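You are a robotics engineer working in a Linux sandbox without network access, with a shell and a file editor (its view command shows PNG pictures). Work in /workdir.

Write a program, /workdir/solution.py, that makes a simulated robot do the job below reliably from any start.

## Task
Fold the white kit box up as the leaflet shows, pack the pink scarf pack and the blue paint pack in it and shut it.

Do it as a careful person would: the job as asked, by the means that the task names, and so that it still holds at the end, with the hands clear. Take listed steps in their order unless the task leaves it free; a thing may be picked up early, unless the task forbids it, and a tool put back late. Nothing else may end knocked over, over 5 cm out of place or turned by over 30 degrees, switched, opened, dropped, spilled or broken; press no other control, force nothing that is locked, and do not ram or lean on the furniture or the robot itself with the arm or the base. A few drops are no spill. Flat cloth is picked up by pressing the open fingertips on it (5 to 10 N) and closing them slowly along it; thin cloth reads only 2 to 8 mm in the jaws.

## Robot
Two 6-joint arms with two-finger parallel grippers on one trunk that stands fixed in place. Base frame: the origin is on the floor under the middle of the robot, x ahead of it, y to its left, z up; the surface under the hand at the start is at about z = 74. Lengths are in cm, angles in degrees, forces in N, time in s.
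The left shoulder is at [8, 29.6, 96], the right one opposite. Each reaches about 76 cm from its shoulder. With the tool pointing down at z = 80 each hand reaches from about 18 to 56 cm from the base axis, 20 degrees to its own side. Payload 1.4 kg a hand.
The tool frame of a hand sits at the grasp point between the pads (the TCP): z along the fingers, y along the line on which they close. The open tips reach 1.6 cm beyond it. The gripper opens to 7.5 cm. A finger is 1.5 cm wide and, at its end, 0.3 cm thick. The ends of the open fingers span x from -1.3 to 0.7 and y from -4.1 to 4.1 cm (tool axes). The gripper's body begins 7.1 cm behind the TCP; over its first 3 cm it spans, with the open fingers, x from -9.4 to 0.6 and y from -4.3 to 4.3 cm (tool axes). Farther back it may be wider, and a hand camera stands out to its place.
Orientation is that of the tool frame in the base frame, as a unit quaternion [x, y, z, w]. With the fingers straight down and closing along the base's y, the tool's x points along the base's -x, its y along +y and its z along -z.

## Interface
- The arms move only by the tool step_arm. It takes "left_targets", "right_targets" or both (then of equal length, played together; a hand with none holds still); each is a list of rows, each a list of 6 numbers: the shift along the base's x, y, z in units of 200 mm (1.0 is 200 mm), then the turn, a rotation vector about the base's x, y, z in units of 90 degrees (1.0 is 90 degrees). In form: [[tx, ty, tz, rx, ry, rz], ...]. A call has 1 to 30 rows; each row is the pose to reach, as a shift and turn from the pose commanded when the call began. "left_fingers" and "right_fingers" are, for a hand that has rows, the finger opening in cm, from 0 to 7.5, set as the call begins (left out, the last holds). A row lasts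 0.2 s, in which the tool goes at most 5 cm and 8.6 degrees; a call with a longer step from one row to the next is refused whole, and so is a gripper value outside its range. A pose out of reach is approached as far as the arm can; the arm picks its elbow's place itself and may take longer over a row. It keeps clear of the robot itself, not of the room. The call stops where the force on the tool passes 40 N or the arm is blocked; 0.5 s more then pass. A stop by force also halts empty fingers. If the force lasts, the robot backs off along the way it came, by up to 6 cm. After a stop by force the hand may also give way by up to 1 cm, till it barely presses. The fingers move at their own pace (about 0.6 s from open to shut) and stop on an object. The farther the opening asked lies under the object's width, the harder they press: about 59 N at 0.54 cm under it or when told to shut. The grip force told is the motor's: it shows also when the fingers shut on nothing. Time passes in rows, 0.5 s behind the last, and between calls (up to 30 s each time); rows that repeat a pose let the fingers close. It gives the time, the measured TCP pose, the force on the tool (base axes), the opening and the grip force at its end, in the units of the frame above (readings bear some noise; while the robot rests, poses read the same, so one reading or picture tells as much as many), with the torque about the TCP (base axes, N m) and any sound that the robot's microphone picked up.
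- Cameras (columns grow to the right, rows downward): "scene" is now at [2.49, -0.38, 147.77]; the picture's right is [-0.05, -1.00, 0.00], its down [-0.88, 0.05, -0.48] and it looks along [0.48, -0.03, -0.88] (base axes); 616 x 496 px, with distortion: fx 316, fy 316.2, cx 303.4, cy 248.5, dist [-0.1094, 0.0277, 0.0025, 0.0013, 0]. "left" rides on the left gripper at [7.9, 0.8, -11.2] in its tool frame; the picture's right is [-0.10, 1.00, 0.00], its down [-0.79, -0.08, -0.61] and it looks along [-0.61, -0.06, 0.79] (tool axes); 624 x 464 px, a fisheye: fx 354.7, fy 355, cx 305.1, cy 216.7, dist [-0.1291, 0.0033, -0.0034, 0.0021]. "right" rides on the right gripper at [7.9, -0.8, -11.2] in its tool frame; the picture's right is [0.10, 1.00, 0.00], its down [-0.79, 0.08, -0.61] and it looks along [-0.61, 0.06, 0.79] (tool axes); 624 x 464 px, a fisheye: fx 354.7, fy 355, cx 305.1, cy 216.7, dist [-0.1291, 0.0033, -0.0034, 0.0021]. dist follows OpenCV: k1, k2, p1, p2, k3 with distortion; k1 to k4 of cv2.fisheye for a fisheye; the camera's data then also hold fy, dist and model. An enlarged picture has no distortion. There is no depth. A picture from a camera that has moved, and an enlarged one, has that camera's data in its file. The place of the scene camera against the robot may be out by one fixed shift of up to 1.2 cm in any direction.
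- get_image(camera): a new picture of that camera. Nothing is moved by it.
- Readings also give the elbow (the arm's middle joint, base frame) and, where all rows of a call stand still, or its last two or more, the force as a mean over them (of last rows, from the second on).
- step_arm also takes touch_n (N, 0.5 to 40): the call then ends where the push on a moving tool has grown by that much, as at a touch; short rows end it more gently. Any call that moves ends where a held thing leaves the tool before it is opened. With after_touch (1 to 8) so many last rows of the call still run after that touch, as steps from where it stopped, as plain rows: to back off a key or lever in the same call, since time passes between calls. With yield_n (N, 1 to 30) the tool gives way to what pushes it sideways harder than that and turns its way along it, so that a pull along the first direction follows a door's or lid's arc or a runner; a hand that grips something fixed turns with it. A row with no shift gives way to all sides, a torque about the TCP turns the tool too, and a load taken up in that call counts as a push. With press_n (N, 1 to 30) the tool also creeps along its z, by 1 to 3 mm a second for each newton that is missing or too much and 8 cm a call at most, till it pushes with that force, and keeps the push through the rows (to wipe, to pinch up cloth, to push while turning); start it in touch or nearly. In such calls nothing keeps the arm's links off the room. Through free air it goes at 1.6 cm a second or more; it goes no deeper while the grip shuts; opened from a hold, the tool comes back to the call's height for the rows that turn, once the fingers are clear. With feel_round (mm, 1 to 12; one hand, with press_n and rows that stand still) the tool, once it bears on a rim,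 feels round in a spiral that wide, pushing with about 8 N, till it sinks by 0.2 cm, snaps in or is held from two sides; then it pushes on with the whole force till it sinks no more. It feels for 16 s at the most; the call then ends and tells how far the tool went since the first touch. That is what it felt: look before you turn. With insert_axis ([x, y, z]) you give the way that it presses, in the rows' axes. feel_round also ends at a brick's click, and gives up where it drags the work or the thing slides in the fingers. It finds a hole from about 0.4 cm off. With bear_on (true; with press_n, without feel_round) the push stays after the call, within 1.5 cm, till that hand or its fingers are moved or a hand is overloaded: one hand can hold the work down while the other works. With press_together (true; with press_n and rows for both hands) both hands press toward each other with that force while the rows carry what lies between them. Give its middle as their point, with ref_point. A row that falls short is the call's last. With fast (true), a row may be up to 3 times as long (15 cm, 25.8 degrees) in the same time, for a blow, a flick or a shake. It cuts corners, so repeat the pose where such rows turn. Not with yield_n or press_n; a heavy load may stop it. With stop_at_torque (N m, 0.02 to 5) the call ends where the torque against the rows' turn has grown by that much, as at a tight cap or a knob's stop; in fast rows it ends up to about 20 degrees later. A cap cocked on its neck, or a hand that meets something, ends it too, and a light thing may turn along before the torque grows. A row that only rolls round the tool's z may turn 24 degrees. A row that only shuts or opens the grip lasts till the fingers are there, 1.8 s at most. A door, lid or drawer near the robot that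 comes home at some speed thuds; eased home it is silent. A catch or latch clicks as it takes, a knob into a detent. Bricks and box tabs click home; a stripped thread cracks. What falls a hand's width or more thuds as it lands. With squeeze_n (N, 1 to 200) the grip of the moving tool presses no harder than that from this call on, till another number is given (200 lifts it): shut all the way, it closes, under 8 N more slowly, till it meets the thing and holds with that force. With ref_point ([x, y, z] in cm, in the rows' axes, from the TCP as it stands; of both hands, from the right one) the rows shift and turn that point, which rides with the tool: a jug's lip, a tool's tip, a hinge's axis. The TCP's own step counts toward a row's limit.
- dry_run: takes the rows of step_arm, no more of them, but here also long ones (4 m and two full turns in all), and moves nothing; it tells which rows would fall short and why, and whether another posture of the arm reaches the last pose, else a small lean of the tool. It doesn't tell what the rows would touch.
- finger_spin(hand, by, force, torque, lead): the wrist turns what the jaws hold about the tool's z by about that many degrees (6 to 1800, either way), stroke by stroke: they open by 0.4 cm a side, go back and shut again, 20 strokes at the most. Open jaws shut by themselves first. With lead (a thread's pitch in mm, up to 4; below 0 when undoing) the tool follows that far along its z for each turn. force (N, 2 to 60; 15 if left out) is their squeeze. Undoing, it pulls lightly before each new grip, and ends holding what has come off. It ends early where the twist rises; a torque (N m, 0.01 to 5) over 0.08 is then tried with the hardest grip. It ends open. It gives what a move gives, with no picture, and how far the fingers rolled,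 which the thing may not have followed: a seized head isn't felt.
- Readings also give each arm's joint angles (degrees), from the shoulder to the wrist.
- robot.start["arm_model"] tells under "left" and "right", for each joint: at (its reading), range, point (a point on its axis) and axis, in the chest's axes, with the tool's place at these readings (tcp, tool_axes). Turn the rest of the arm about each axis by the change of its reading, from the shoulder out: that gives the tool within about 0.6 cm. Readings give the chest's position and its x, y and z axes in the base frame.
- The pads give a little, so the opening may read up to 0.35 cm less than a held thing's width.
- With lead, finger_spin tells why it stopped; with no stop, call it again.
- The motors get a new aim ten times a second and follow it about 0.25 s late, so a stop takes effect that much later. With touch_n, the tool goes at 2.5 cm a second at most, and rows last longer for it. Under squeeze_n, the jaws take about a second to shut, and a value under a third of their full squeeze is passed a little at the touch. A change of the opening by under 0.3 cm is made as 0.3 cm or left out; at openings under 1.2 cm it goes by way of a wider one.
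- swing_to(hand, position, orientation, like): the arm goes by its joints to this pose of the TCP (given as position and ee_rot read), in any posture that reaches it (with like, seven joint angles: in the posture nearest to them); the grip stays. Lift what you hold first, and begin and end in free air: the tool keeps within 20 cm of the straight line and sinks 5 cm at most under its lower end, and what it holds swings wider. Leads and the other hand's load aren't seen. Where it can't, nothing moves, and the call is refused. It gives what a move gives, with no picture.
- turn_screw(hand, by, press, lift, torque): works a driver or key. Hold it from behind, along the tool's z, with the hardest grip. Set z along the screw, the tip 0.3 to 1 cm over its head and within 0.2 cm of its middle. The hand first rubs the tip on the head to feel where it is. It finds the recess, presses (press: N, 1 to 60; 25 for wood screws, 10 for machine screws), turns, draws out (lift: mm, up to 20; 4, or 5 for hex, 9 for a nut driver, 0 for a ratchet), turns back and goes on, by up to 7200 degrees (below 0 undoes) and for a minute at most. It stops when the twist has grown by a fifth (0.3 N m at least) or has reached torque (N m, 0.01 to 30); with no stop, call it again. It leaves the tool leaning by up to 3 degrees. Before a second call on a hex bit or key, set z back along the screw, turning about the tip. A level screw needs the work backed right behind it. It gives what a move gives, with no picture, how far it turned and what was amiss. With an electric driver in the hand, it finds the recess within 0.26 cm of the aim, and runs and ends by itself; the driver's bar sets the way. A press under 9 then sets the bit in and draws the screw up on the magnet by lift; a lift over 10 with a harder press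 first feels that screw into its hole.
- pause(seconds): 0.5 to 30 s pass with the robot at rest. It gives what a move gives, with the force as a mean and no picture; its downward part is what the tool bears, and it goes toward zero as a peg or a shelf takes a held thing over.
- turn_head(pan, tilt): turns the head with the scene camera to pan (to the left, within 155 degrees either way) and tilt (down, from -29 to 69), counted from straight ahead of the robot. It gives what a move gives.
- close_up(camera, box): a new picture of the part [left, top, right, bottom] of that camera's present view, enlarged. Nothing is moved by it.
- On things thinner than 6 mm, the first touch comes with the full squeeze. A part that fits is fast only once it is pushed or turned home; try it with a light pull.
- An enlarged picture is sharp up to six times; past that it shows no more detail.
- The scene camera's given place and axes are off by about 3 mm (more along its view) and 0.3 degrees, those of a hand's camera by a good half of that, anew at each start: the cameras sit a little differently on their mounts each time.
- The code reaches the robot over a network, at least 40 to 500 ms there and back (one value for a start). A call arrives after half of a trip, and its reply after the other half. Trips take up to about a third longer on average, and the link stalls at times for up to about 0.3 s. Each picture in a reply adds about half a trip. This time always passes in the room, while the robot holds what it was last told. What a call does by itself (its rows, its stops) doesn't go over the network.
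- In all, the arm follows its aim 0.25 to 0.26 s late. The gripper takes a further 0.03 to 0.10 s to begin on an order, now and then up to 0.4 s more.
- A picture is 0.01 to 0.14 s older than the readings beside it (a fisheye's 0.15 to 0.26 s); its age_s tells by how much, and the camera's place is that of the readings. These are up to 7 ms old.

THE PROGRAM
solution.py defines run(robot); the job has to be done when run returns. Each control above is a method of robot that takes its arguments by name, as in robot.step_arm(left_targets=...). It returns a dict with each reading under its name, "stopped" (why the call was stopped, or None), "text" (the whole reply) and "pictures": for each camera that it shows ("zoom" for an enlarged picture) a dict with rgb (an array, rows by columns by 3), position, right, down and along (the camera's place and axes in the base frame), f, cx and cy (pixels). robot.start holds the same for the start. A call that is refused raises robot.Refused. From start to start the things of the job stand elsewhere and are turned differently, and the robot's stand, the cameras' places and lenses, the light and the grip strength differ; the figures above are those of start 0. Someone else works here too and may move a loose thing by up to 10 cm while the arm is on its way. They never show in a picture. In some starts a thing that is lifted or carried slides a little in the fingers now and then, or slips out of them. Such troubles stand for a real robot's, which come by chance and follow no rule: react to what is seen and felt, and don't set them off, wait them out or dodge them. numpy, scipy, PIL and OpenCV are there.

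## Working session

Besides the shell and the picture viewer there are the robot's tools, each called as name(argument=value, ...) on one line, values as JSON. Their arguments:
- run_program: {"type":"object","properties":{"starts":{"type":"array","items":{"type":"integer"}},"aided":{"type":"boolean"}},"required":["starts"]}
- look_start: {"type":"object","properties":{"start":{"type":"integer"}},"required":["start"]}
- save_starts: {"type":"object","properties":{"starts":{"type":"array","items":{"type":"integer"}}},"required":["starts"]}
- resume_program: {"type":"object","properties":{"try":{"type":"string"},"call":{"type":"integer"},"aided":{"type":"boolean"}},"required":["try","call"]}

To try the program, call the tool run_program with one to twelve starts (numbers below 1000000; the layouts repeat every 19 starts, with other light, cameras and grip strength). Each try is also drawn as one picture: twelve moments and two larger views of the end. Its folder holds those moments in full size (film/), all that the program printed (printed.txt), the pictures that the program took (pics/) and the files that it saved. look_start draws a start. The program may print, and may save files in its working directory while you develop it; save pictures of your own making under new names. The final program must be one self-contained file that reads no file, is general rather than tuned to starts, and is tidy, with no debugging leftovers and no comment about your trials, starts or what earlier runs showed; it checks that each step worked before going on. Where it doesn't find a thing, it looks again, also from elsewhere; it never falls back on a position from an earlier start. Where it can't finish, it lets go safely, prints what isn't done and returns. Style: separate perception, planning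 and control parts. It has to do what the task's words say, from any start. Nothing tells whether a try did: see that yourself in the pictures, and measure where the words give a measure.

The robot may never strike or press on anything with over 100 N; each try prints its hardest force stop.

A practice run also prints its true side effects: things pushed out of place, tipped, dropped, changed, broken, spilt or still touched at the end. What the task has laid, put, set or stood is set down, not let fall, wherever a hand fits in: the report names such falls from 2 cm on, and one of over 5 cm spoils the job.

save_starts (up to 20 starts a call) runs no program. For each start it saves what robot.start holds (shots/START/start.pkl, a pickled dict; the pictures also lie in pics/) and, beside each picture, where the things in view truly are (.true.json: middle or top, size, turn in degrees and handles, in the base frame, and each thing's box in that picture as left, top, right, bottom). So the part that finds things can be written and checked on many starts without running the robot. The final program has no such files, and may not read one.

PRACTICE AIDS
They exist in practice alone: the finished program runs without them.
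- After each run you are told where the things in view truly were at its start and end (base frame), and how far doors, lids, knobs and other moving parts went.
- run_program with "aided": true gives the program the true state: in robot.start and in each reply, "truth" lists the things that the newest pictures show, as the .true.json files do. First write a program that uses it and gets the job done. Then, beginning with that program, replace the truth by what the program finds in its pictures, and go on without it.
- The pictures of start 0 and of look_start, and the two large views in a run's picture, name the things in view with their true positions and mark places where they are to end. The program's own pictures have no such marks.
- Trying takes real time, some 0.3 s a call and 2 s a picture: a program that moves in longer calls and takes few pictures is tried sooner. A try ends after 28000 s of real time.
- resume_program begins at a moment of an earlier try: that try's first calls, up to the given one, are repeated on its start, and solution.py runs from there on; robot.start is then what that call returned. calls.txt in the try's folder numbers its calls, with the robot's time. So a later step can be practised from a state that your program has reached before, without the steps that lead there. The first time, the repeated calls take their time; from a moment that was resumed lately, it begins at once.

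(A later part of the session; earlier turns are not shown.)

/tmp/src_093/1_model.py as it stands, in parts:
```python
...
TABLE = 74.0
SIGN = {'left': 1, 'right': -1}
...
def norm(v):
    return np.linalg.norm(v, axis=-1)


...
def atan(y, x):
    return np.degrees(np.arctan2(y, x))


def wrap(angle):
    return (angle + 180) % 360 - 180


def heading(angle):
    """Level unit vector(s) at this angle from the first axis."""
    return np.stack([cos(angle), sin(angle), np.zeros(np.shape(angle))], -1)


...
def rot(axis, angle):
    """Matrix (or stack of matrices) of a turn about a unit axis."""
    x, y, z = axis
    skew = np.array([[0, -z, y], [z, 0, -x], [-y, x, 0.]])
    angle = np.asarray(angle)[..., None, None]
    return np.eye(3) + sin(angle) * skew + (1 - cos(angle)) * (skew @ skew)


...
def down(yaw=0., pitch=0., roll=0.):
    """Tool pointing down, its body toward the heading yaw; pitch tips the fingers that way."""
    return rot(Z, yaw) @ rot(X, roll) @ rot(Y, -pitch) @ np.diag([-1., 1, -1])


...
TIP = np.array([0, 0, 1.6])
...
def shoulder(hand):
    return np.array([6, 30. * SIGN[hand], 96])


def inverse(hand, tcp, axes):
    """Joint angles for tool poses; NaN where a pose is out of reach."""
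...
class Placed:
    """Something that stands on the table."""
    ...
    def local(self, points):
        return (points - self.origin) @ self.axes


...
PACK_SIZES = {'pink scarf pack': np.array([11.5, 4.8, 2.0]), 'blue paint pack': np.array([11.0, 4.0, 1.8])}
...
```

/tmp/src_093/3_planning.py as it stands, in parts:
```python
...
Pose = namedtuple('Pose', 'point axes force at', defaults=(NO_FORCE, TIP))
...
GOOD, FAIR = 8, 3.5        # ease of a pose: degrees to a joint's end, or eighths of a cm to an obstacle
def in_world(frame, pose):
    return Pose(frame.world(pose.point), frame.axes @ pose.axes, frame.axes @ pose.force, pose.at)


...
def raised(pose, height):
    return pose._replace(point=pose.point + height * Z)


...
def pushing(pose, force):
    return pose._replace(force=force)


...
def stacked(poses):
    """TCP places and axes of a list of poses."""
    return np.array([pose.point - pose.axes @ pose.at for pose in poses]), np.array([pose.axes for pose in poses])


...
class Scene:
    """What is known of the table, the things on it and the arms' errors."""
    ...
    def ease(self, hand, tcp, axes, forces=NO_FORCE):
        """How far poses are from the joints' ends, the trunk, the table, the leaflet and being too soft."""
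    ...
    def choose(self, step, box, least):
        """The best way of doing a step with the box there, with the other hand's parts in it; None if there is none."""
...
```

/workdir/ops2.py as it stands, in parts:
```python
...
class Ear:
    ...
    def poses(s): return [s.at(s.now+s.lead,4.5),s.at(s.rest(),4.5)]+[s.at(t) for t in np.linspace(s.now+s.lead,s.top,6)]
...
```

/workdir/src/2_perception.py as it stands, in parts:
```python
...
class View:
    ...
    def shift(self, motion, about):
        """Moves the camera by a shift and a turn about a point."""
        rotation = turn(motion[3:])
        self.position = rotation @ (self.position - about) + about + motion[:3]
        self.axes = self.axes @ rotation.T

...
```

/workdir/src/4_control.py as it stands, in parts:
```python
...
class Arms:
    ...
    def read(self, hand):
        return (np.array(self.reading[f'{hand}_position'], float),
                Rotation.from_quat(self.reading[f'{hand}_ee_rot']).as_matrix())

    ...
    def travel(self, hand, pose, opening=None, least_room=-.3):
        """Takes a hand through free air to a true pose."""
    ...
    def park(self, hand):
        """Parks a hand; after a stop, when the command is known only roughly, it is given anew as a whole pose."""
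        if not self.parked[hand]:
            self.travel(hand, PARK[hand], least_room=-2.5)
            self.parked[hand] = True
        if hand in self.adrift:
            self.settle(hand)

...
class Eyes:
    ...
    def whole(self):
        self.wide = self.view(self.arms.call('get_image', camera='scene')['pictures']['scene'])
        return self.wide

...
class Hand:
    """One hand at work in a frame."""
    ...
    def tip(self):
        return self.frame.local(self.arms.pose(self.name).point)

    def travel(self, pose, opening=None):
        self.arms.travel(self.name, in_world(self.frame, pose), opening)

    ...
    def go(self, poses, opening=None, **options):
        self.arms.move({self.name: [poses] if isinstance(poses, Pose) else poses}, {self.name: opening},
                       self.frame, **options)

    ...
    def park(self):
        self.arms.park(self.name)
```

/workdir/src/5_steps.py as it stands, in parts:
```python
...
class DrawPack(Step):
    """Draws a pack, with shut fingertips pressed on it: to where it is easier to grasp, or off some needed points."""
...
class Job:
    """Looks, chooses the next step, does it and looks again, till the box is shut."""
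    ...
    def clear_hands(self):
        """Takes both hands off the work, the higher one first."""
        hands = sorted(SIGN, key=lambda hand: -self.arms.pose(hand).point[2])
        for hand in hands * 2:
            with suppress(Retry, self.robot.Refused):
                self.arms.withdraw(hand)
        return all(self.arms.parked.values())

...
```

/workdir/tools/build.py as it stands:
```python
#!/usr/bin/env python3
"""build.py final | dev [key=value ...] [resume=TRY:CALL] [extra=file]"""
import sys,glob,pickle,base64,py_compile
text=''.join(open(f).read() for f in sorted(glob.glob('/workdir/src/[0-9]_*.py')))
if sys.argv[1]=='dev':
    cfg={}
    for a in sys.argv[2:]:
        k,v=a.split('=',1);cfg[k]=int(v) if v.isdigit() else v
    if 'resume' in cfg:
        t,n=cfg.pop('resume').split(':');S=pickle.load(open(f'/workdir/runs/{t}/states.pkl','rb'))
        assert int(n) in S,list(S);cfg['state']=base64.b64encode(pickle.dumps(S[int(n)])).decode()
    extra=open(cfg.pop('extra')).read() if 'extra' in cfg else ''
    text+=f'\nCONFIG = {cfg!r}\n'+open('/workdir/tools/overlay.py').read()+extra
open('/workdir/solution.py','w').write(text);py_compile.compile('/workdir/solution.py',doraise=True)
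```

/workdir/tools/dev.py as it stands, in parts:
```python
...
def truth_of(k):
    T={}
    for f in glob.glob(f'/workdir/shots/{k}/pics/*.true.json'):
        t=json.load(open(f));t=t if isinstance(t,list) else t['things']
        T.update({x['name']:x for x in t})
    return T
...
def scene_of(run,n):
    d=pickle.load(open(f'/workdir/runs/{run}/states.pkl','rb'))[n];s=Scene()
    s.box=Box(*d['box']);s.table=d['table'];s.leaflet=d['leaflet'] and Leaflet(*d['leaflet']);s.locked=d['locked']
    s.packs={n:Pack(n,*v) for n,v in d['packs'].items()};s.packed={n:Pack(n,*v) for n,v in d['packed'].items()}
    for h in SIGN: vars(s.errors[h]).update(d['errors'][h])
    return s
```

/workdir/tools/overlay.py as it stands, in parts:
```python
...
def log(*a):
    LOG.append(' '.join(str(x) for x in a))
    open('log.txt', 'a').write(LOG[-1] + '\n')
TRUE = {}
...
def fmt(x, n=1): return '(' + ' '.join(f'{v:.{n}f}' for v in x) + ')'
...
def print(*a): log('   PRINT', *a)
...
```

```bash
cd /workdir; sed -n 260,465p src/1_model.py; python3 tools/lg.py 094_start25 t 451 2>/dev/null; grep -n "draw the" runs/094_start25/log.txt runs/094_start29/log.txt runs/094_start30/log.txt runs/093*/log.txt| cut -c1-140
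```

```text
    local = (points - tip[..., None, :]) @ axes
    x, y, back = local[..., 0], abs(local[..., 1]) - np.asarray(opening)[..., None] / 2, -local[..., 2]
    finger = np.maximum.reduce([x - .7, -.68 * (x + .5 + 1.05 * back), -y, y - np.clip(.3 + .28 * back, .3, 2.3),
                                -back, back - 8.7])
    body = np.maximum.reduce([abs(x + 4.6) - 6, abs(local[..., 1]) - 5, 8.7 - back, back - 22])
    camera = norm(local - [8.3, 0, -13.6]) - 2.6
    return np.minimum.reduce([finger, body, camera]).min(-1)


class ArmError:
    """How the true pose of a tool differs from its readings: joint offsets, sag and a shift."""
    SAG = np.array([0, .05, .15, .35, 1.2, 0])                 # degrees per N m
    SPREAD = np.r_[[2] * 6, .01, .05, .07, .2, .4, .01, 1.2, 1.2, .4, .3, .3, [.15] * 3, [.2] * 3]

    def __init__(self, hand, values=np.zeros(len(SPREAD))):
        self.hand = hand
        self.offset, self.sag, self.shift, tilt, self.camera_shift, camera_turn = np.split(values, [6, 12, 15, 17, 20])
        self.tilt, self.camera_turn = turn(np.r_[tilt, 0]), turn(camera_turn)

    def bend(self, q):
        return self.offset + (self.SAG + self.sag) * gravity_torque(self.hand, q)

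    def true_pose(self, q):
        tcp, axes = forward(self.hand, q + self.bend(q))[:2]
        return self.tilt @ (tcp - TABLE * Z) + TABLE * Z + self.shift, self.tilt @ axes

    def joints_for(self, tcp, axes):
        q = inverse(self.hand, (tcp - self.shift - TABLE * Z) @ self.tilt + TABLE * Z, self.tilt.T @ axes)
        return q - self.bend(q)


# -------------------------------------------------------------------------------------- things

CARD = 0.25
CREASE = 28                # N cm that it takes to bend a long crease
HALF_DEPTH, HALF_WIDTH, WALL, WALL_TOP, LID = 8.15, 8.65, 5.11, 0.67, 15.3

Panel = namedtuple('Panel', 'parent hinge away outline')


def mirrored(half):
    return half + [(u, -v) for u, v in half[::-1]]


def blank_panels():
    """Panels of the flat blank: a point of each one's crease, its heading from there and its outline."""
    panels = {
        'base': Panel(None, (0, 0), 0, mirrored([(8.15, 8.65), (-8.15, 8.65)])),
        'front wall': Panel('base', (8.15, 0), 0, mirrored([(13.26, 8.73), (8.15, 8.73)])),
        'wall top': Panel('front wall', (13.26, 0), 0, mirrored([(13.93, 8.28), (13.26, 8.32)])),
        'inner wall': Panel('wall top', (13.93, 0), 0, mirrored(
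            [(18.76, 2.93), (19.06, 3.12), (19.06, 6.18), (18.76, 6.37), (18.76, 7.99), (13.93, 8.28)])),
        'back wall': Panel('base', (-8.15, 0), 180, mirrored([(-8.15, 8.6), (-13.26, 8.6)])),
        'lid': Panel('back wall', (-13.26, 0), 180, mirrored([(-13.26, 8.2), (-28.56, 8.2)])),
        'flap': Panel('lid', (-28.56, 0), 180, mirrored([(-28.56, 7.62), (-32.73, 6.45)]))}
    half = {
        'side': Panel('base', (0, 8.65), 90, [(7.82, 8.65), (7.82, 13.63), (-7.82, 13.63), (-7.82, 8.65)]),
        'front ear': Panel('side', (7.82, 0), 0,
                           [(13.8, 8.88), (13.8, 12.45), (11.84, 13.45), (7.82, 13.45), (7.82, 8.88)]),
        'back ear': Panel('side', (-7.82, 0), 180,
                          [(-7.82, 8.9), (-7.82, 13.45), (-11.6, 13.45), (-13.57, 12.48), (-13.57, 8.9)]),
        'wing': Panel('lid', (-22, 8.2), 90, [(-13.82, 8.2), (-13.98, 8.98), (-14.55, 9.83), (-15.46, 10.67),
                                              (-16.86, 11.55), (-18.55, 12.37), (-26.17, 12.37), (-27.8, 8.2)])}
    for (side, sign), (name, (parent, (u, v), away, outline)) in itertools.product(SIDES.items(), half.items()):
        panels[f'{side} {name}'] = Panel(f'{side} {parent}' if parent in half else parent, (u, sign * v), sign * away,
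                                         [(a, sign * b) for a, b in outline[::sign]])
    return panels


SIDES = {'right': 1, 'left': -1}
PANELS = blank_panels()
NAMES = list(PANELS)
PLANES = [half_planes(panel.outline) for panel in PANELS.values()]
LOCKED = {'front wall': 90, 'wall top': 90, 'inner wall': 90, 'right front ear': 90, 'left front ear': 90}
TABS = 2
FRONT_EARS = [NAMES.index(f'{side} front ear') for side in SIDES]


def carried_by(name):
    """Numbers of the panels that turn with a crease."""
    return [NAMES.index(name)] + [k for child in NAMES if PANELS[child].parent == name for k in carried_by(child)]


def blank_rims(step=0.4):
    """Points along the panels' rims: place, outward direction, panel number and whether the rim is cut."""
    places, outward, numbers = [], [], []
    for number, panel in enumerate(PANELS.values()):
        corners = np.c_[panel.outline, np.full(len(panel.outline), CARD / 2)]
        for a, b in zip(corners, np.roll(corners, -1, 0)):
            count = int(norm(b - a) / step)
            places += [a + (b - a) * (k + .5) / count for k in range(count)]
            outward += [np.cross(unit(b - a), Z)] * count
            numbers += [number] * count
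    places, outward, numbers = np.array(places), np.array(outward), np.array(numbers)
    joined = [(outside(planes, places + .04 * outward) < 0) & (numbers != k) for k, planes in enumerate(PLANES)]
    return places, outward, numbers, ~np.any(joined, 0)


RIM, RIM_OUTWARD, RIM_PANEL, RIM_CUT = blank_rims()


class Placed:
    """Something that stands on the table."""

    def __init__(self, x, y, yaw):
        self.x, self.y, self.yaw = x, y, yaw
        self.origin, self.axes = np.array([x, y, TABLE]), rot(Z, yaw)

    def world(self, points):
        return self.origin + np.asarray(points) @ self.axes.T

    def local(self, points):
        return (points - self.origin) @ self.axes


class Box(Placed):
    """The box: where it stands and how far each crease is folded."""

    def __init__(self, x, y, yaw, angles=None):
        super().__init__(x, y, yaw)
        self.angles = {name: 0. for name in NAMES} | (angles or {})

    def __getitem__(self, name):
        return self.angles[name]

    def at(self, x, y, yaw):
        return Box(x, y, yaw, self.angles)

    def folded(self, angles):
        return Box(self.x, self.y, self.yaw, self.angles | angles)

    def frames(self):
        """For each panel, the turn and shift that take it from the flat blank to its place."""
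        frames = {None: (self.axes, self.origin)}
        for name, panel in PANELS.items():
            fold, hinge = rot(heading(panel.away - 90), self[name]), np.r_[panel.hinge, CARD / 2]
            axes, origin = frames[panel.parent]
            frames[name] = axes @ fold, axes @ (hinge - fold @ hinge) + origin
        return np.array([frames[name][0] for name in NAMES]), np.array([frames[name][1] for name in NAMES])

    def rim(self, above=-1., without=()):
        """Points along the rims that stand at least so high above the table, without those of some panels."""
        axes, origins = self.frames()
        points = (dot(axes[RIM_PANEL], RIM[:, None]) + origins[RIM_PANEL])[::2]
        return points[(points[:, 2] > TABLE + above) & ~np.isin(RIM_PANEL[::2], without)]

    def outlines(self):
        return [placed(origin, axes, np.c_[panel.outline, np.full(len(panel.outline), CARD / 2)])
                for panel, axes, origin in zip(PANELS.values(), *self.frames())]


def curl(box):
    """How far the inner wall is turned against the front wall."""
    return box['wall top'] + box['inner wall']


PACK_SIZES = {'pink scarf pack': np.array([11.5, 4.8, 2.0]), 'blue paint pack': np.array([11.0, 4.0, 1.8])}


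class Pack(Placed):
    """A pack that lies flat, its long side along its first axis."""

    def __init__(self, name, x, y, yaw, floor=0.):
        super().__init__(x, y, yaw)
        self.name, self.size, self.floor = name, PACK_SIZES[name], floor

    def corners(self):
        return self.world(np.array(list(itertools.product((-.5, .5), (-.5, .5), (0, 1)))) * self.size + self.floor * Z)

    def rim(self):
        grid = np.array(list(itertools.product(np.linspace(-.5, .5, 11), (-.5, 0, .5), (.4, 1))))
        return self.world(grid * self.size + self.floor * Z)


def packs_apart(pack, other):
    return outside(half_planes(other.corners()[:, :2]), pack.rim()).min() > .3


def well_packed(pack, slack):
    """Whether a pack, given in the box's frame, leaves room for the flap, the wings and the back wall."""
    u, v, _ = pack.corners().T
    return u.min() > -7.4 - slack and u.max() < 6.3 + slack and abs(v).max() < 7.2 + slack


def in_one_half(pack):
    """Whether a pack, given in the box's frame, leaves the other half of the box free."""
    u, v, _ = pack.corners().T
    return u.max() < -.2 or u.min() > -.4 or v.max() < .3 or v.min() > -.3


class Leaflet(Placed):
    """The leaflet's board; its origin is the middle of its lower edge, and it leans back along its first axis."""
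    WIDTH, DEPTH, HEIGHT = 42., 13.6, 26.5

    def face(self, across, up):
        """Points of the board, by their place across it and their share of its height."""
        across, up = np.broadcast_arrays(across, up)
        return np.stack([up * self.DEPTH, across, up * self.HEIGHT], -1)

    def outline(self):
        return self.world(self.face(np.array([-.5, .5, .5, -.5]) * self.WIDTH, np.array([0, 0, 1, 1])))

    def gap(self, points):
        back, across, up = np.moveaxis(self.local(points), -1, 0)
        front = (up * self.DEPTH - back * self.HEIGHT) / np.hypot(self.DEPTH, self.HEIGHT)
        return np.maximum.reduce([front, abs(across) - self.WIDTH / 2, up - self.HEIGHT])
runs/094_start25/log.txt:330:[459] 641s > draw the blue paint pack nearer left e30 c-21  
runs/094_start29/log.txt:318:[430] 623s > draw the blue paint pack nearer left e29 c-17  
runs/094_start29/log.txt:339:[461] 662s > draw the pink scarf pack nearer left e30 c5  
runs/094_start29/log.txt:347:[475] 677s > draw the pink scarf pack nearer right e24 c-17  
runs/094_start30/log.txt:351:[471] 624s > draw the pink scarf pack nearer left e30 c-25  
runs/094_start30/log.txt:371:[503] 660s > draw the blue paint pack nearer left e30 c-16  
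runs/093_start2/log.txt:74:[150] 201s > draw the pink scarf pack aside left e30 c13  
runs/093_start2/log.txt:362:[468] 583s > draw the blue paint pack nearer left e30 c-19  
runs/093_start2/log.txt:370:[480] 598s > draw the blue paint pack nearer left e30 c-22  
runs/093_start5/log.txt:356:[455] 580s > draw the blue paint pack nearer left e30 c-24  
runs/093_start9/log.txt:333:[421] 572s > draw the pink scarf pack nearer right e25 c-21  
runs/093_start9/log.txt:352:[449] 604s > draw the blue paint pack nearer left e30 c-17  
```

```bash
cd /workdir; cat > /tmp/t1.py <<'EOF'
exec(open('/workdir/tools/dev.py').read())
for run,n,name in (('094_start23',464,'blue paint pack'),('094_start26',596,'blue paint pack'),('094_start31',543,'blue paint pack'),('094_start29',430,'blue paint pack'),('094_start30',503,'blue paint pack'),('094_start29',461,'pink scarf pack'),('094_start30',471,'pink scarf pack')):
    s=scene_of(run,n);w=s.choose(DrawPack(name),s.box,GOOD);p=in_world(s.box,w.poses[0]);pk=s.packs[name]
    b=atan(*(p.point-shoulder(w.hand))[1::-1]);R=rot(Z,-b)@p.axes
    print(run,w.hand,'pack',np.array([pk.x,pk.y,wrap(pk.yaw-b)]),'dist %.1f'%norm((p.point-shoulder(w.hand))[:2]),'pitch %.0f'%np.degrees(np.arccos(-p.axes[2,2])),'x',R[:,0],'shift',w.shift@rot(Z,b),'loc',pk.local(p.point),'q',inverse(w.hand,*[a[0] for a in stacked([p])]).round())
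EOF
OMP_NUM_THREADS=1 python3 /tmp/t1.py
```

```text
094_start23 left pack [70.12  9.62 76.24] dist 66.4 pitch 48 x [-0.47 -0.71 -0.53] shift [-18.    -0.17   0.  ] loc [-3.5 -0.   2.1] q [17. 68. 60.  4. 88. 43.]
094_start26 left pack [ 71.52   7.62 174.75] dist 65.7 pitch 48 x [-0. -1. -0.] shift [-21.75  -3.29   0.  ] loc [3.5 0.  2.1] q [14. 65. 73. -5. 86. 87.]
094_start31 left pack [ 68.59   2.89 149.26] dist 65.2 pitch 48 x [-0.67  0.   -0.74] shift [-14.88 -13.36   0.  ] loc [ 3.5 -0.   2.1] q [22. 66. 62.  4. 90. -0.]
094_start29 left pack [ 66.84   8.69 172.31] dist 61.0 pitch 32 x [-0.85  0.   -0.53] shift [-16.79   6.48   0.  ] loc [ 3.5 -0.   2.1] q [19. 68. 48. 31. 90.  0.]
094_start30 left pack [ 61.81  -2.41 177.58] dist 61.0 pitch 40 x [-0.77  0.   -0.64] shift [-19.7    3.47   0.  ] loc [3.5 0.  2.1] q [30. 60. 68. 12. 90. -0.]
094_start29 left pack [ 59.05  -0.92 133.93] dist 61.4 pitch 40 x [-0.54 -0.71 -0.45] shift [  2.49 -13.78   0.  ] loc [-0.   0.   2.3] q [27. 60. 70. 10. 88. 42.]
094_start30 left pack [56.25 13.01 90.76] dist 53.0 pitch 24 x [-0.91 -0.   -0.41] shift [-3.92  0.78  0.  ] loc [0.  0.  2.3] q [19. 54. 73. 29. 90.  0.]
```

```bash
cd /workdir; cat > /tmp/x1.py <<'EOF'

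def finish(self):
    eyes, scene = self.eyes, self.scene
    name = 'blue paint pack'
    def where():
        eyes.whole(); t = TRUE[name]; return np.array(t['centre']), t['yaw']
    hand = Hand(eyes, 'left', Placed(0, 0, 0))
    for push, drag, pitch, spin in ((5, 2, 48, 0), (10, 7, 48, 0), (10, 7, 48, 90), (10,7,48,45), (5, 4, 48, 90), (5,2,48,90), (5,2,40,90), (5,2,40,0)):
        c, yaw = where()
        start = np.r_[c[:2], 2.1] + .8 * heading(-17)
        axes = down(-17, pitch) @ rot(Z, spin)
        p = Pose(start, axes)
        try:
            hand.travel(raised(p, 4), 0)
            hand.go(raised(p, .3), step=2)
            hand.go(pushing(p, -push * Z), step=.7)
            a = hand.tip(); f0 = eyes.arms.reading['left_contact_force']
            d = -heading(-17)
            hand.go([Pose(start + k * d, axes, drag * d - push * Z) for k in (0, 2)], step=.7)
            b = hand.tip(); f1 = eyes.arms.reading['left_contact_force']
            hand.go([Pose(start + 2 * d, axes), Pose(start + 2 * d + 4 * Z, axes)], step=1.5)
            hand.park()
        except Retry as e:
            log('retry', str(e)[:60]); self.clear_hands(); continue
        c2, yaw2 = where()
        log('T', push, drag, pitch, spin, fmt(a - start), fmt(f0, 0), fmt(b - start), fmt(f1, 0), 'moved', fmt(c2 - c), yaw2 - yaw)
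Job.finish = finish
EOF
python3 tools/build.py dev tail=900 resume=094_start23:464 extra=/tmp/x1.py
```

```text
(no output)
```

resume_program(try="094_start23", call=464, aided=true)

```text
start 23: the program ran to its end; ended at 946 s after 74 calls; force stops 2, the hardest at 40 N; side effects: none; picture: runs/095_start23/film.png
truly, at the start (base frame, cm): white kit box middle [38.9, -6.0, 74.1], turned 109.0 degrees; pink scarf pack middle [56.4, 13.8, 75.0], turned -49.0 degrees; white kit box inside top [38.8, -6.0, 74.3], turned 109.0 degrees; blue paint pack middle [70.2, 9.5, 74.9], turned 57.0 degrees; white kit box back wall middle [28.8, -9.5, 74.1], turned to -0.0 degrees (shut 90.0, open 0.0); white kit box left back ear middle [32.5, -20.0, 74.1], turned to 0.0 degrees (shut 90.0, open 0.0); white kit box right back ear middle [25.2, 1.1, 74.1], turned to 0.0 degrees (shut 90.0, open 0.0); white kit box lid middle [19.2, -12.8, 74.1], turned to -0.0 degrees (shut 90.0, open 0.0); white kit box left side middle [42.6, -16.6, 74.1], turned to -0.0 degrees (shut 90.0, open 0.0); white kit box right side middle [35.2, 4.6, 74.1], turned to 0.0 degrees (shut 90.0, open 0.0); white kit box right front ear middle [45.4, 8.2, 74.1], turned to -0.0 degrees (shut 90.0, open 0.0); white kit box left lid wing middle [22.2, -22.5, 74.1], turned to 0.0 degrees (shut 90.0, open 0.0); white kit box right lid wing middle [15.5, -3.3, 74.1], turned to 0.0 degrees (shut 90.0, open 0.0); white kit box front wall middle [49.1, -2.4, 74.1], turned to -0.0 degrees (shut 90.0, open 0.0); white kit box left front ear middle [52.7, -13.0, 74.1], turned to -0.0 degrees (shut 90.0, open 0.0); white kit box wall top middle [51.8, -1.5, 74.1], turned to -0.0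 degrees (shut 90.0, open 0.0)
truly, at the end (base frame, cm): white kit box middle [29.6, -8.2, 74.1], turned 143.0 degrees; pink scarf pack middle [32.1, -10.7, 75.3], turned -128.0 degrees; white kit box inside top [29.5, -8.3, 74.3], turned 143.0 degrees; blue paint pack middle [68.3, 10.3, 74.9], turned 58.0 degrees; kit box leaflet middle [47.5, -39.6, 87.3], turned -144.0 degrees; white kit box left lid wing middle [24.7, -31.2, 74.2], turned to 0.2 degrees (shut 90.0, open 0.0); white kit box left back ear middle [29.3, -18.1, 76.7], turned to 85.5 degrees (shut 90.0, open 0.0); white kit box lid middle [16.9, -24.8, 74.2], turned to -0.1 degrees (shut 90.0, open 0.0); white kit box lid flap middle [10.9, -32.5, 74.2], turned to 0.1 degrees (shut 90.0, open 0.0); white kit box back wall middle [23.1, -16.7, 74.2], turned to 0.1 degrees (shut 90.0, open 0.0); white kit box left side middle [36.5, -13.4, 76.7], turned to 89.0 degrees (shut 90.0, open 0.0); white kit box right back ear middle [20.1, -10.9, 76.7], turned to 87.9 degrees (shut 90.0, open 0.0); white kit box right lid wing middle [8.6, -18.9, 74.2], turned to 0.1 degrees (shut 90.0, open 0.0); white kit box left front ear middle [38.9, -5.4, 76.7], turned to 89.6 degrees (shut 90.0, open 0.0); white kit box wall top middle [34.3, -1.9, 79.3], turned to 87.0 degrees (shut 90.0, open 0.0); white kit box right side middle [22.7, -2.9, 76.7], turned to 89.0 degrees (shut 90.0, open 0.0)
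truly, parts that move: white kit box back wall turns from 90 (shut) to 0 (open) degrees: -0 at the start, -7 to 2.6 on the way, 0.1 at the end; white kit box left back ear turns from 90 (shut) to 0 (open) degrees: 0 at the start, -26.2 to 144.7 on the way, 85.5 at the end; white kit box right back ear turns from 90 (shut) to 0 (open) degrees: 0 at the start, -24.9 to 149.4 on the way, 87.9 at the end; white kit box lid turns from 90 (shut) to 0 (open) degrees: -0 at the start, -0.3 to 5.3 on the way, -0.1 at the end; white kit box left side turns from 90 (shut) to 0 (open) degrees: -0 at the start, -0 to 145.6 on the way, 89 at the end; white kit box right side turns from 90 (shut) to 0 (open) degrees: 0 at the start, 0 to 145.2 on the way, 89 at the end; white kit box right front ear turns from 90 (shut) to 0 (open) degrees: -0 at the start, -24.9 to 149.6 on the way, 89.6 at the end; white kit box left lid wing turns from 90 (shut) to 0 (open) degrees: 0 at the start, 0 to 0.2 on the way, 0.2 at the end
 (left hand): the force on the tool passed i
   [480] STOP stopped in row 16 (left hand): the arm was blocked (hand on something 
retry stopped in row 16 (left hand): the arm was blocked (hand on 
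   [490] STOP stopped in row 18 (left hand): the arm was blocked (hand on something 
retry stopped in row 18 (left hand): the arm was blocked (hand on 
   [500] STOP stopped in row 17 (left hand): the arm was blocked (hand on something 
retry stopped in row 17 (left hand): the arm was blocked (hand on 
   [511] STOP stopped in row 8 (left hand): the arm was blocked (hand on something o
retry stopped in row 8 (left hand): the arm was blocked (hand on s
T 5 2 48 90 (-0.5 0.1 -0.6) (-5 3 6) (-2.2 0.7 -0.5) (4 -1 4) moved (-0.2 0.1 0.0) 0.0
T 5 2 40 90 (-0.6 -0.1 -0.6) (6 -3 5) (-1.1 0.1 1.3) (0 -0 5) moved (-1.7 0.7 0.0) 0.0
retry a pose is out of reach
   PRINT The box is folded, packed and shut.
```

```bash
cd /workdir; cut -c1-150 runs/095_start23/log.txt | tail -14 | head -5; ls runs/095_start23 runs/095_start23/pics | head -30; sed -n 1,14p runs/095_start23/calls.txt | cut -c1-200
```

```text
   [470] STOP stopped in row 6 (left hand): the force on the tool passed its limit a
retry stopped in row 6 (left hand): the force on the tool passed i
   [480] STOP stopped in row 16 (left hand): the arm was blocked (hand on something 
retry stopped in row 16 (left hand): the arm was blocked (hand on 
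   [490] STOP stopped in row 18 (left hand): the arm was blocked (hand on something 
runs/095_start23:
calls.txt
film
film.png
log.txt
pics
printed.txt
solution.py
states.pkl

runs/095_start23/pics:
516_zoom.json
516_zoom.png
517_scene.json
517_scene.png
518_scene.json
518_scene.png
529_scene.json
529_scene.png
538_scene.json
538_scene.png
549_scene.json
549_scene.png
558_scene.json
558_scene.png
570_scene.json
570_scene.png
579_scene.json
579_scene.png
580_scene.json
1 1.8 s step_arm
2 4.1 s step_arm
3 5.3 s turn_head
4 5.3 s get_image
5 8.2 s close_up
6 8.4 s get_image
7 9.6 s get_image
8 12.7 s step_arm
9 12.8 s get_image
10 14.9 s step_arm
11 14.9 s get_image
12 17.4 s step_arm
13 17.4 s get_image
14 20.5 s step_arm
```

View /workdir/runs/095_start23/film.png

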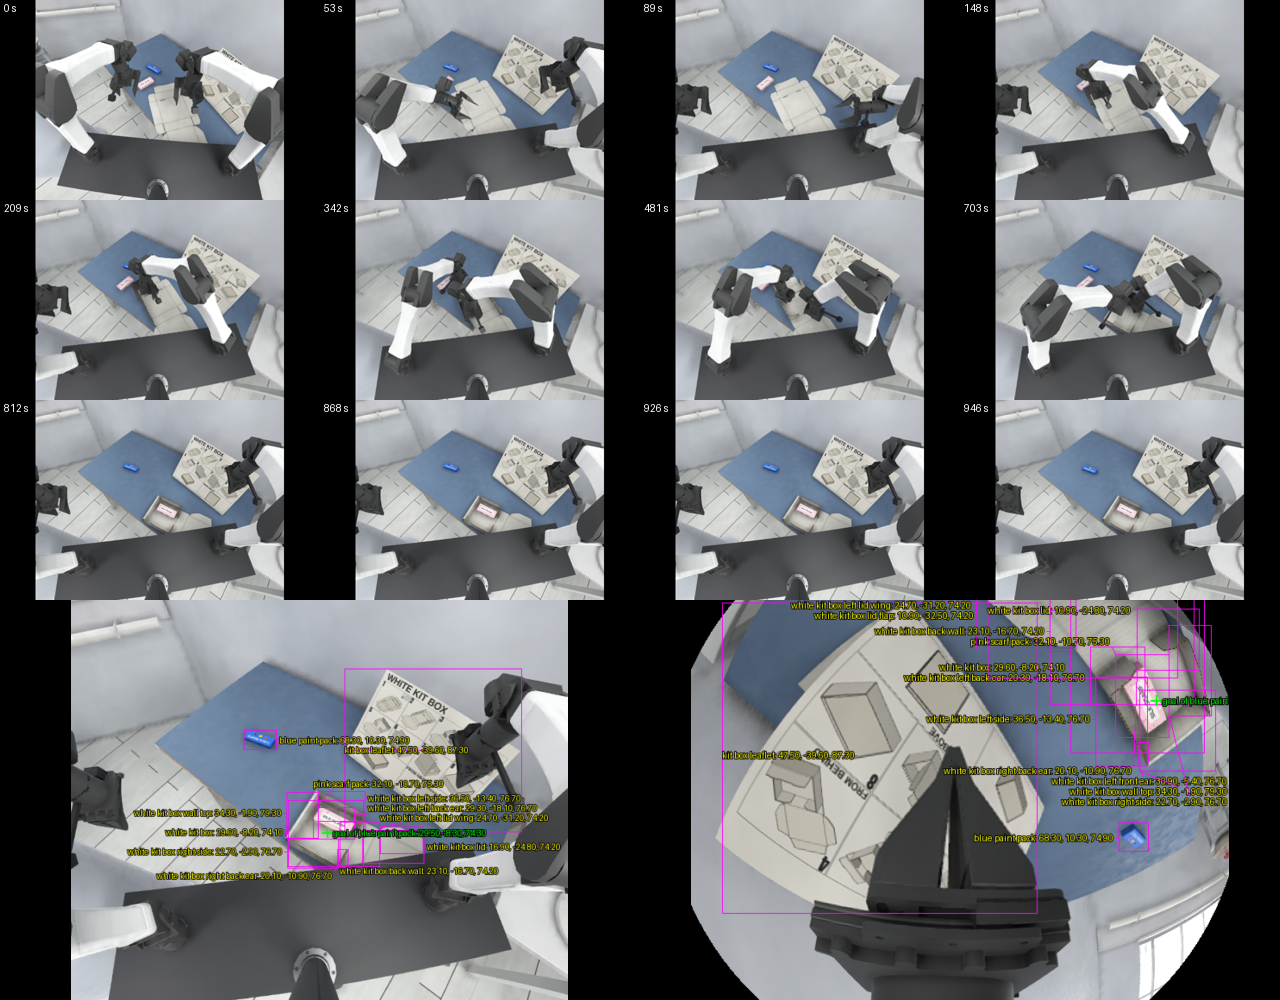

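```bash
cd /workdir; cat > /tmp/t1.py <<'EOF'
exec(open('/workdir/tools/dev.py').read())
for k in range(19):
    T=truth_of(k);s=f'{k:2d}'
    for name in PACK_SIZES:
        t=T[name];c=np.array(t['centre'])
        for h in SIGN:
            d=(c-shoulder(h))[:2];s+=f' {h[0]} {norm(d):.0f} {(t["yaw"]-atan(d[1],d[0])+90)%180-90:4.0f}'
        s+=' |'
    print(s)
EOF
OMP_NUM_THREADS=1 python3 /tmp/t1.py
```

```text
 0 l 45    7 r 68  -54 | l 64  -17 r 74  -68 |
 1 l 55   73 r 68   16 | l 69   16 r 66  -37 |
 2 l 40   38 r 53  -41 | l 60  -52 r 60   68 |
 3 l 47   57 r 56  -14 | l 63  -44 r 69   82 |
 4 l 53  -31 r 67   90 | l 67   75 r 75   25 |
 5 l 44   55 r 63  -11 | l 57   41 r 64  -18 |
 6 l 48   57 r 60  -10 | l 59    9 r 64  -50 |
 7 l 48   32 r 64  -31 | l 71   -5 r 77  -53 |
 8 l 33  -88 r 70   33 | l 44   12 r 69  -47 |
 9 l 59  -85 r 54   31 | l 65   12 r 69  -41 |
10 l 62  -45 r 61   77 | l 65   -8 r 73  -59 |
11 l 54  -90 r 67   32 | l 66   -3 r 63  -59 |
12 l 43   32 r 57  -41 | l 69  -30 r 71  -81 |
13 l 53  -55 r 68   68 | l 65  -42 r 80   90 |
14 l 65  -64 r 67   62 | l 45  -47 r 63   67 |
15 l 48   75 r 67   14 | l 64   57 r 64    0 |
16 l 67  -65 r 65   61 | l 61   28 r 76  -23 |
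17 l 52   57 r 71    1 | l 64   58 r 75    7 |
18 l 47   84 r 59   15 | l 67   25 r 73  -26 |
```

```bash
cd /workdir; cat > /tmp/x1.py <<'EOF'

def finish(self):
    eyes, scene = self.eyes, self.scene
    name = 'blue paint pack'
    def where():
        eyes.whole(); t = TRUE[name]; return np.array(t['centre']), t['yaw']
    hand = Hand(eyes, 'left', Placed(0, 0, 0))
    for push, drag, pitch, spin, sgn in ((5,2,44,90,1), (5,2,40,90,1), (5,2,36,100,1), (5,2,44,0,1), (5,2,40,0,1), (5,2,40,45,1), (5,2,48,90,1), (5,2,48,0,1), (5,2,56,90,1), (5,2,44,0,1)):
        c, yaw = where()
        start = np.r_[c[:2], 2.1] - .5 * heading(-17)
        axes = down(-17, pitch) @ rot(Z, spin)
        p = Pose(start, axes)
        try:
            hand.travel(raised(p, 4), 0)
            hand.go(raised(p, .3), step=2)
            hand.go(pushing(p, -push * Z), step=.7)
            a = hand.tip(); f0 = eyes.arms.reading['left_contact_force']
            d = -heading(-17) * sgn
            hand.go([Pose(start + k * d, axes, drag * d - push * Z) for k in (0, 1.5)], step=.7)
            b = hand.tip(); f1 = eyes.arms.reading['left_contact_force']
            hand.go([Pose(b, axes), Pose(b + 4 * Z, axes)], step=1.5)
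            hand.park()
        except Retry as e:
            log('retry', str(e)[:60]); self.clear_hands(); continue
        c2, yaw2 = where()
        log('T', pitch, spin, 'd%.0f' % norm((start - shoulder('left'))[:2]), fmt(a - start), fmt(f0, 0), fmt(b - a), fmt(f1, 0), 'moved', fmt(c2 - c), yaw2 - yaw)
Job.finish = finish
EOF
python3 tools/build.py dev tail=1100 resume=094_start23:464 extra=/tmp/x1.py
```

```text
(no output)
```

resume_program(try="094_start23", call=464, aided=true)

```text
start 23: the program ran to its end; ended at 975 s after 89 calls; force stops 0; side effects: none; picture: runs/096_start23/film.png
truly, at the start (base frame, cm): white kit box middle [38.9, -6.0, 74.1], turned 109.0 degrees; pink scarf pack middle [56.4, 13.8, 75.0], turned -49.0 degrees; white kit box inside top [38.8, -6.0, 74.3], turned 109.0 degrees; blue paint pack middle [70.2, 9.5, 74.9], turned 57.0 degrees; white kit box back wall middle [28.8, -9.5, 74.1], turned to -0.0 degrees (shut 90.0, open 0.0); white kit box left back ear middle [32.5, -20.0, 74.1], turned to 0.0 degrees (shut 90.0, open 0.0); white kit box right back ear middle [25.2, 1.1, 74.1], turned to 0.0 degrees (shut 90.0, open 0.0); white kit box lid middle [19.2, -12.8, 74.1], turned to -0.0 degrees (shut 90.0, open 0.0); white kit box left side middle [42.6, -16.6, 74.1], turned to -0.0 degrees (shut 90.0, open 0.0); white kit box right side middle [35.2, 4.6, 74.1], turned to 0.0 degrees (shut 90.0, open 0.0); white kit box right front ear middle [45.4, 8.2, 74.1], turned to -0.0 degrees (shut 90.0, open 0.0); white kit box left lid wing middle [22.2, -22.5, 74.1], turned to 0.0 degrees (shut 90.0, open 0.0); white kit box right lid wing middle [15.5, -3.3, 74.1], turned to 0.0 degrees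 (shut 90.0, open 0.0); white kit box front wall middle [49.1, -2.4, 74.1], turned to -0.0 degrees (shut 90.0, open 0.0); white kit box left front ear middle [52.7, -13.0, 74.1], turned to -0.0 degrees (shut 90.0, open 0.0); white kit box wall top middle [51.8, -1.5, 74.1], turned to -0.0 degrees (shut 90.0, open 0.0)
truly, at the end (base frame, cm): 
truly, parts that move: white kit box back wall turns from 90 (shut) to 0 (open) degrees: -0 at the start, -0 to 0.1 on the way, 0.1 at the end; white kit box left back ear turns from 90 (shut) to 0 (open) degrees: 0 at the start, 0 to 85.5 on the way, 85.5 at the end; white kit box right back ear turns from 90 (shut) to 0 (open) degrees: 0 at the start, 0 to 87.9 on the way, 87.9 at the end; white kit box lid turns from 90 (shut) to 0 (open) degrees: -0 at the start, -0.1 to -0 on the way, -0.1 at the end; white kit box left side turns from 90 (shut) to 0 (open) degrees: -0 at the start, -0 to 89 on the way, 89 at the end; white kit box right side turns from 90 (shut) to 0 (open) degrees: 0 at the start, 0 to 89 on the way, 89 at the end; white kit box right front ear turns from 90 (shut) to 0 (open) degrees: -0 at the start, -0 to 89.6 on the way, 89.6 at the end; white kit box left lid wing turns from 90 (shut) to 0 (open) degrees: 0 at the start, 0 to 0.2 on the way, 0.2 at the end
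7 IW=98/92 RS=90/89 RFE=90/90 RBE=88/88 LS=91/89 LFE=90/90 LBE=86/86 LW=4/0
   leaflet (41.8 -31.1 -55.0) ([47.5, -39.6, 87.3], -144.0)
   blue paint pack (70.1 9.6 55.7) ([70.2, 9.5, 74.9], 57.0)
T 44 90 d67 (-0.9 0.2 -0.7) (-6 2 6) (-2.4 1.1 -1.4) (-0 0 2) moved (0.1 -0.1 0.0) 0.0
T 40 90 d67 (-1.0 0.2 -0.6) (1 -0 6) (-2.6 1.1 -1.7) (-5 1 7) moved (0.3 -0.1 0.0) 2.0
T 36 100 d67 (-0.9 0.2 -0.5) (3 -2 4) (-1.4 0.8 -0.5) (-1 0 4) moved (-2.3 1.4 1.1) 2.0
T 44 0 d65 (0.3 -0.2 1.4) (-12 4 9) (-3.3 1.3 -3.4) (11 -3 1) moved (0.5 -0.2 0.0) 0.0
T 40 0 d65 (0.6 -0.2 1.8) (-2 2 8) (-3.2 1.3 -2.1) (-13 4 7) moved (0.0 0.0 0.0) 0.0
T 40 45 d65 (-0.8 0.1 -0.4) (-3 2 5) (-1.1 0.5 0.1) (2 -1 6) moved (-1.4 0.6 -0.2) 4.0
T 48 90 d64 (-1.9 0.6 -2.3) (-8 3 6) (-1.0 0.3 0.1) (6 -2 0) moved (0.0 0.0 0.0) 0.0
T 48 0 d64 (-1.9 0.5 -1.9) (2 -1 4) (-0.7 0.2 0.0) (6 -2 1) moved (0.0 0.0 0.0) 0.0
T 56 90 d64 (-1.8 0.5 -2.3) (-4 2 6) (-1.0 0.4 0.1) (3 -2 1) moved (0.0 0.0 0.0) 0.0
T 44 0 d64 (-1.9 0.7 -2.0) (2 -1 3) (-0.9 0.2 0.0) (5 -1 1) moved (0.0 0.0 0.0) 0.0
   PRINT The box is folded, packed and shut.
```

```bash
cd /workdir; cat > /tmp/t1.py <<'EOF'
exec(open('/workdir/tools/dev.py').read())
s=Scene()
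for psis,rolls,offs in (((0,),(0,),(0,3.5)),((0,),(0,10,-10),(0,3.5)),((0,20,-20),(0,),(0,3.5)),((0,20,-20),(0,10,-10),(0,3.5)),((0,28,-28),(0,10,-10),(0,3.))):
    out=[]
    for rel in range(0,91,15):
        G=np.array(list(itertools.product(np.arange(50,80,.5),psis,rolls,offs,range(0,70,4),(0,180))))
        d,psi,roll,off,pitch,flip=G.T
        c=shoulder('left')*[1,1,0]+d[:,None]*heading(-17)+(TABLE+.9)*Z-off[:,None]*heading(-17+rel)
        axes=down(-17+rel+psi+flip,pitch*np.where(flip,-1,1),roll)
        e=np.minimum(s.ease('left',c-axes@TIP,axes),s.ease('left',c+5*Z-axes@TIP,axes))
        r=[]
        for least in (FAIR,GOOD):
            k=np.flatnonzero(e>least);k=k[d[k].argmax()];r.append(f'{d[k]:.0f}')
        out.append(f'{rel}:'+'/'.join(r)+f'(p{pitch[k]:.0f})')
    print(psis,rolls,*out)
EOF
OMP_NUM_THREADS=1 python3 /tmp/t1.py
```

```text
(0,) (0,) 0:74/72(p48) 15:73/71(p48) 30:70/69(p48) 45:67/65(p48) 60:62/60(p40) 75:55/54(p20) 90:52/52(p0)
(0,) (0, 10, -10) 0:74/72(p48) 15:73/72(p48) 30:72/71(p48) 45:68/68(p48) 60:64/64(p48) 75:59/58(p40) 90:56/56(p0)
(0, 20, -20) (0,) 0:74/72(p48) 15:74/72(p48) 30:73/71(p48) 45:71/69(p48) 60:67/66(p48) 75:62/60(p48) 90:57/56(p32)
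(0, 20, -20) (0, 10, -10) 0:74/72(p48) 15:74/72(p48) 30:73/72(p48) 45:71/70(p48) 60:68/68(p48) 75:65/64(p48) 90:60/60(p44)
(0, 28, -28) (0, 10, -10) 0:74/72(p48) 15:73/72(p48) 30:73/71(p48) 45:72/70(p48) 60:70/69(p48) 75:66/66(p48) 90:63/62(p48)
```

```bash
cd /workdir; cat > /tmp/x1.py <<'EOF'

def finish(self):
    eyes, scene = self.eyes, self.scene
    name = 'blue paint pack'
    def where():
        eyes.whole(); t = TRUE[name]; return np.array(t['centre']), t['yaw']
    hand = Hand(eyes, 'left', Placed(0, 0, 0))
    for push, drag, pitch, spin, beyond in ((3,1.5,64,90,3.6), (3,1.5,56,90,3.6), (3,1.5,56,90,2.5), (3,1.5,48,90,3.2), (3,1.5,48,45,3.2), (3,1.5,48,0,3.2), (3,1.5,56,90,1),(3,1.5,48,90,1),(3,1.5,40,90,1)):
        c, yaw = where()
        start = np.r_[c[:2], 1.9] + beyond * heading(-17)
        axes = down(-17, pitch) @ rot(Z, spin)
        p = Pose(start, axes)
        try:
            hand.travel(raised(p, 4), 0)
            hand.go(raised(p, .3), step=2)
            hand.go(pushing(p, -push * Z), step=.7)
            a = hand.tip(); f0 = eyes.arms.reading['left_contact_force']
            d = -heading(-17)
            hand.go([Pose(start + k * d, axes, drag * d - push * Z) for k in (0, 1.5)], step=.7)
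            b = hand.tip(); f1 = eyes.arms.reading['left_contact_force']
            hand.go([Pose(b, axes), Pose(b + 4 * Z, axes)], step=1.5)
            hand.park()
        except Retry as e:
            log('retry', str(e)[:60]); self.clear_hands(); continue
        c2, yaw2 = where()
        log('T', pitch, spin, beyond, 'd%.0f' % norm((start - shoulder('left'))[:2]), fmt(a - start), fmt(f0, 0), fmt(b - a), fmt(f1, 0), 'moved', fmt(c2 - c), yaw2 - yaw)
Job.finish = finish
EOF
python3 tools/build.py dev tail=1000 resume=094_start23:464 extra=/tmp/x1.py
```

```text
(no output)
```

resume_program(try="094_start23", call=464, aided=true)

```text
start 23: the program ran to its end; ended at 961 s after 85 calls; force stops 0; side effects: none; picture: runs/097_start23/film.png
truly, at the start (base frame, cm): white kit box middle [38.9, -6.0, 74.1], turned 109.0 degrees; pink scarf pack middle [56.4, 13.8, 75.0], turned -49.0 degrees; white kit box inside top [38.8, -6.0, 74.3], turned 109.0 degrees; blue paint pack middle [70.2, 9.5, 74.9], turned 57.0 degrees; white kit box back wall middle [28.8, -9.5, 74.1], turned to -0.0 degrees (shut 90.0, open 0.0); white kit box left back ear middle [32.5, -20.0, 74.1], turned to 0.0 degrees (shut 90.0, open 0.0); white kit box right back ear middle [25.2, 1.1, 74.1], turned to 0.0 degrees (shut 90.0, open 0.0); white kit box lid middle [19.2, -12.8, 74.1], turned to -0.0 degrees (shut 90.0, open 0.0); white kit box left side middle [42.6, -16.6, 74.1], turned to -0.0 degrees (shut 90.0, open 0.0); white kit box right side middle [35.2, 4.6, 74.1], turned to 0.0 degrees (shut 90.0, open 0.0); white kit box right front ear middle [45.4, 8.2, 74.1], turned to -0.0 degrees (shut 90.0, open 0.0); white kit box left lid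 wing middle [22.2, -22.5, 74.1], turned to 0.0 degrees (shut 90.0, open 0.0); white kit box right lid wing middle [15.5, -3.3, 74.1], turned to 0.0 degrees (shut 90.0, open 0.0); white kit box front wall middle [49.1, -2.4, 74.1], turned to -0.0 degrees (shut 90.0, open 0.0); white kit box left front ear middle [52.7, -13.0, 74.1], turned to -0.0 degrees (shut 90.0, open 0.0); white kit box wall top middle [51.8, -1.5, 74.1], turned to -0.0 degrees (shut 90.0, open 0.0)
truly, at the end (base frame, cm): white kit box middle [29.6, -8.2, 74.1], turned 143.0 degrees; pink scarf pack middle [32.1, -10.7, 75.3], turned -128.0 degrees; white kit box inside top [29.5, -8.3, 74.3], turned 143.0 degrees; blue paint pack middle [60.9, 13.1, 74.9], turned 63.0 degrees; kit box leaflet middle [47.5, -39.6, 87.3], turned -144.0 degrees; white kit box left lid wing middle [24.7, -31.2, 74.2], turned to 0.2 degrees (shut 90.0, open 0.0); white kit box left back ear middle [29.3, -18.1, 76.7], turned to 85.5 degrees (shut 90.0, open 0.0); white kit box lid middle [16.9, -24.8, 74.2], turned to -0.1 degrees (shut 90.0, open 0.0); white kit box lid flap middle [10.9, -32.5, 74.2], turned to 0.1 degrees (shut 90.0, open 0.0); white kit box back wall middle [23.1, -16.7, 74.2], turned to 0.1 degrees (shut 90.0, open 0.0); white kit box left side middle [36.5, -13.4, 76.7], turned to 89.0 degrees (shut 90.0, open 0.0); white kit box right back ear middle [20.1, -10.9, 76.7], turned to 87.9 degrees (shut 90.0, open 0.0); white kit box left front ear middle [38.9, -5.4, 76.7], turned to 89.6 degrees (shut 90.0, open 0.0); white kit box wall top middle [34.3, -1.9, 79.3], turned to 87.0 degrees (shut 90.0, open 0.0); white kit box right side middle [22.7, -2.9, 76.7], turned to 89.0 degrees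 (shut 90.0, open 0.0); white kit box right front ear middle [29.8, 1.6, 76.7], turned to 89.6 degrees (shut 90.0, open 0.0)
truly, parts that move: white kit box back wall turns from 90 (shut) to 0 (open) degrees: -0 at the start, -0 to 0.1 on the way, 0.1 at the end; white kit box left back ear turns from 90 (shut) to 0 (open) degrees: 0 at the start, 0 to 85.5 on the way, 85.5 at the end; white kit box right back ear turns from 90 (shut) to 0 (open) degrees: 0 at the start, 0 to 87.9 on the way, 87.9 at the end; white kit box lid turns from 90 (shut) to 0 (open) degrees: -0 at the start, -0.1 to -0 on the way, -0.1 at the end; white kit box left side turns from 90 (shut) to 0 (open) degrees: -0 at the start, -0 to 89 on the way, 89 at the end; white kit box right side turns from 90 (shut) to 0 (open) degrees: 0 at the start, 0 to 89 on the way, 89 at the end; white kit box right front ear turns from 90 (shut) to 0 (open) degrees: -0 at the start, -0 to 89.6 on the way, 89.6 at the end; white kit box left lid wing turns from 90 (shut) to 0 (open) degrees: 0 at the start, 0 to 0.2 on the way, 0.2 at the end
=90/90 LBE=86/86 LW=4/0
   leaflet (41.8 -31.1 -55.0) ([47.5, -39.6, 87.3], -144.0)
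   blue paint pack (70.1 9.6 55.7) ([70.2, 9.5, 74.9], 57.0)
T 64 90 3.6 d71 (-0.5 0.0 -0.6) (-8 3 6) (-1.3 0.5 0.1) (6 -2 -0) moved (-1.2 0.5 0.0) -1.0
T 56 90 3.6 d70 (-0.7 0.1 -0.5) (0 0 3) (-1.1 0.5 0.0) (6 -3 1) moved (-1.1 0.5 0.0) 1.0
T 56 90 2.5 d67 (-0.4 0.4 -0.3) (-5 1 2) (-1.2 0.3 0.0) (8 -4 -1) moved (-0.5 0.2 0.0) 1.0
T 48 90 3.2 d68 (-0.6 0.1 -0.4) (-1 -0 2) (-1.1 0.4 0.0) (8 -4 0) moved (-1.3 0.4 0.0) 2.0
T 48 45 3.2 d66 (-0.4 0.1 -0.2) (-11 4 5) (-1.4 0.3 -0.1) (5 -2 2) moved (-1.7 0.7 0.0) 2.0
T 48 0 3.2 d64 (-0.4 0.1 -0.3) (-2 2 3) (-1.4 0.4 -0.1) (5 -1 3) moved (-1.9 0.6 0.0) 3.0
T 56 90 1 d60 (-0.7 -0.1 -0.2) (1 1 0) (-1.1 0.5 -0.0) (4 -1 2) moved (-0.4 0.2 0.0) -2.0
T 48 90 1 d60 (-0.6 0.2 -0.3) (-0 0 3) (-1.1 0.4 0.0) (3 -2 1) moved (-0.1 0.0 0.0) 0.0
T 40 90 1 d60 (-0.6 0.2 -0.2) (1 0 2) (-1.1 0.5 -0.0) (4 -0 1) moved (-1.1 0.5 0.0) 0.0
   PRINT The box is folded, packed and shut.
```

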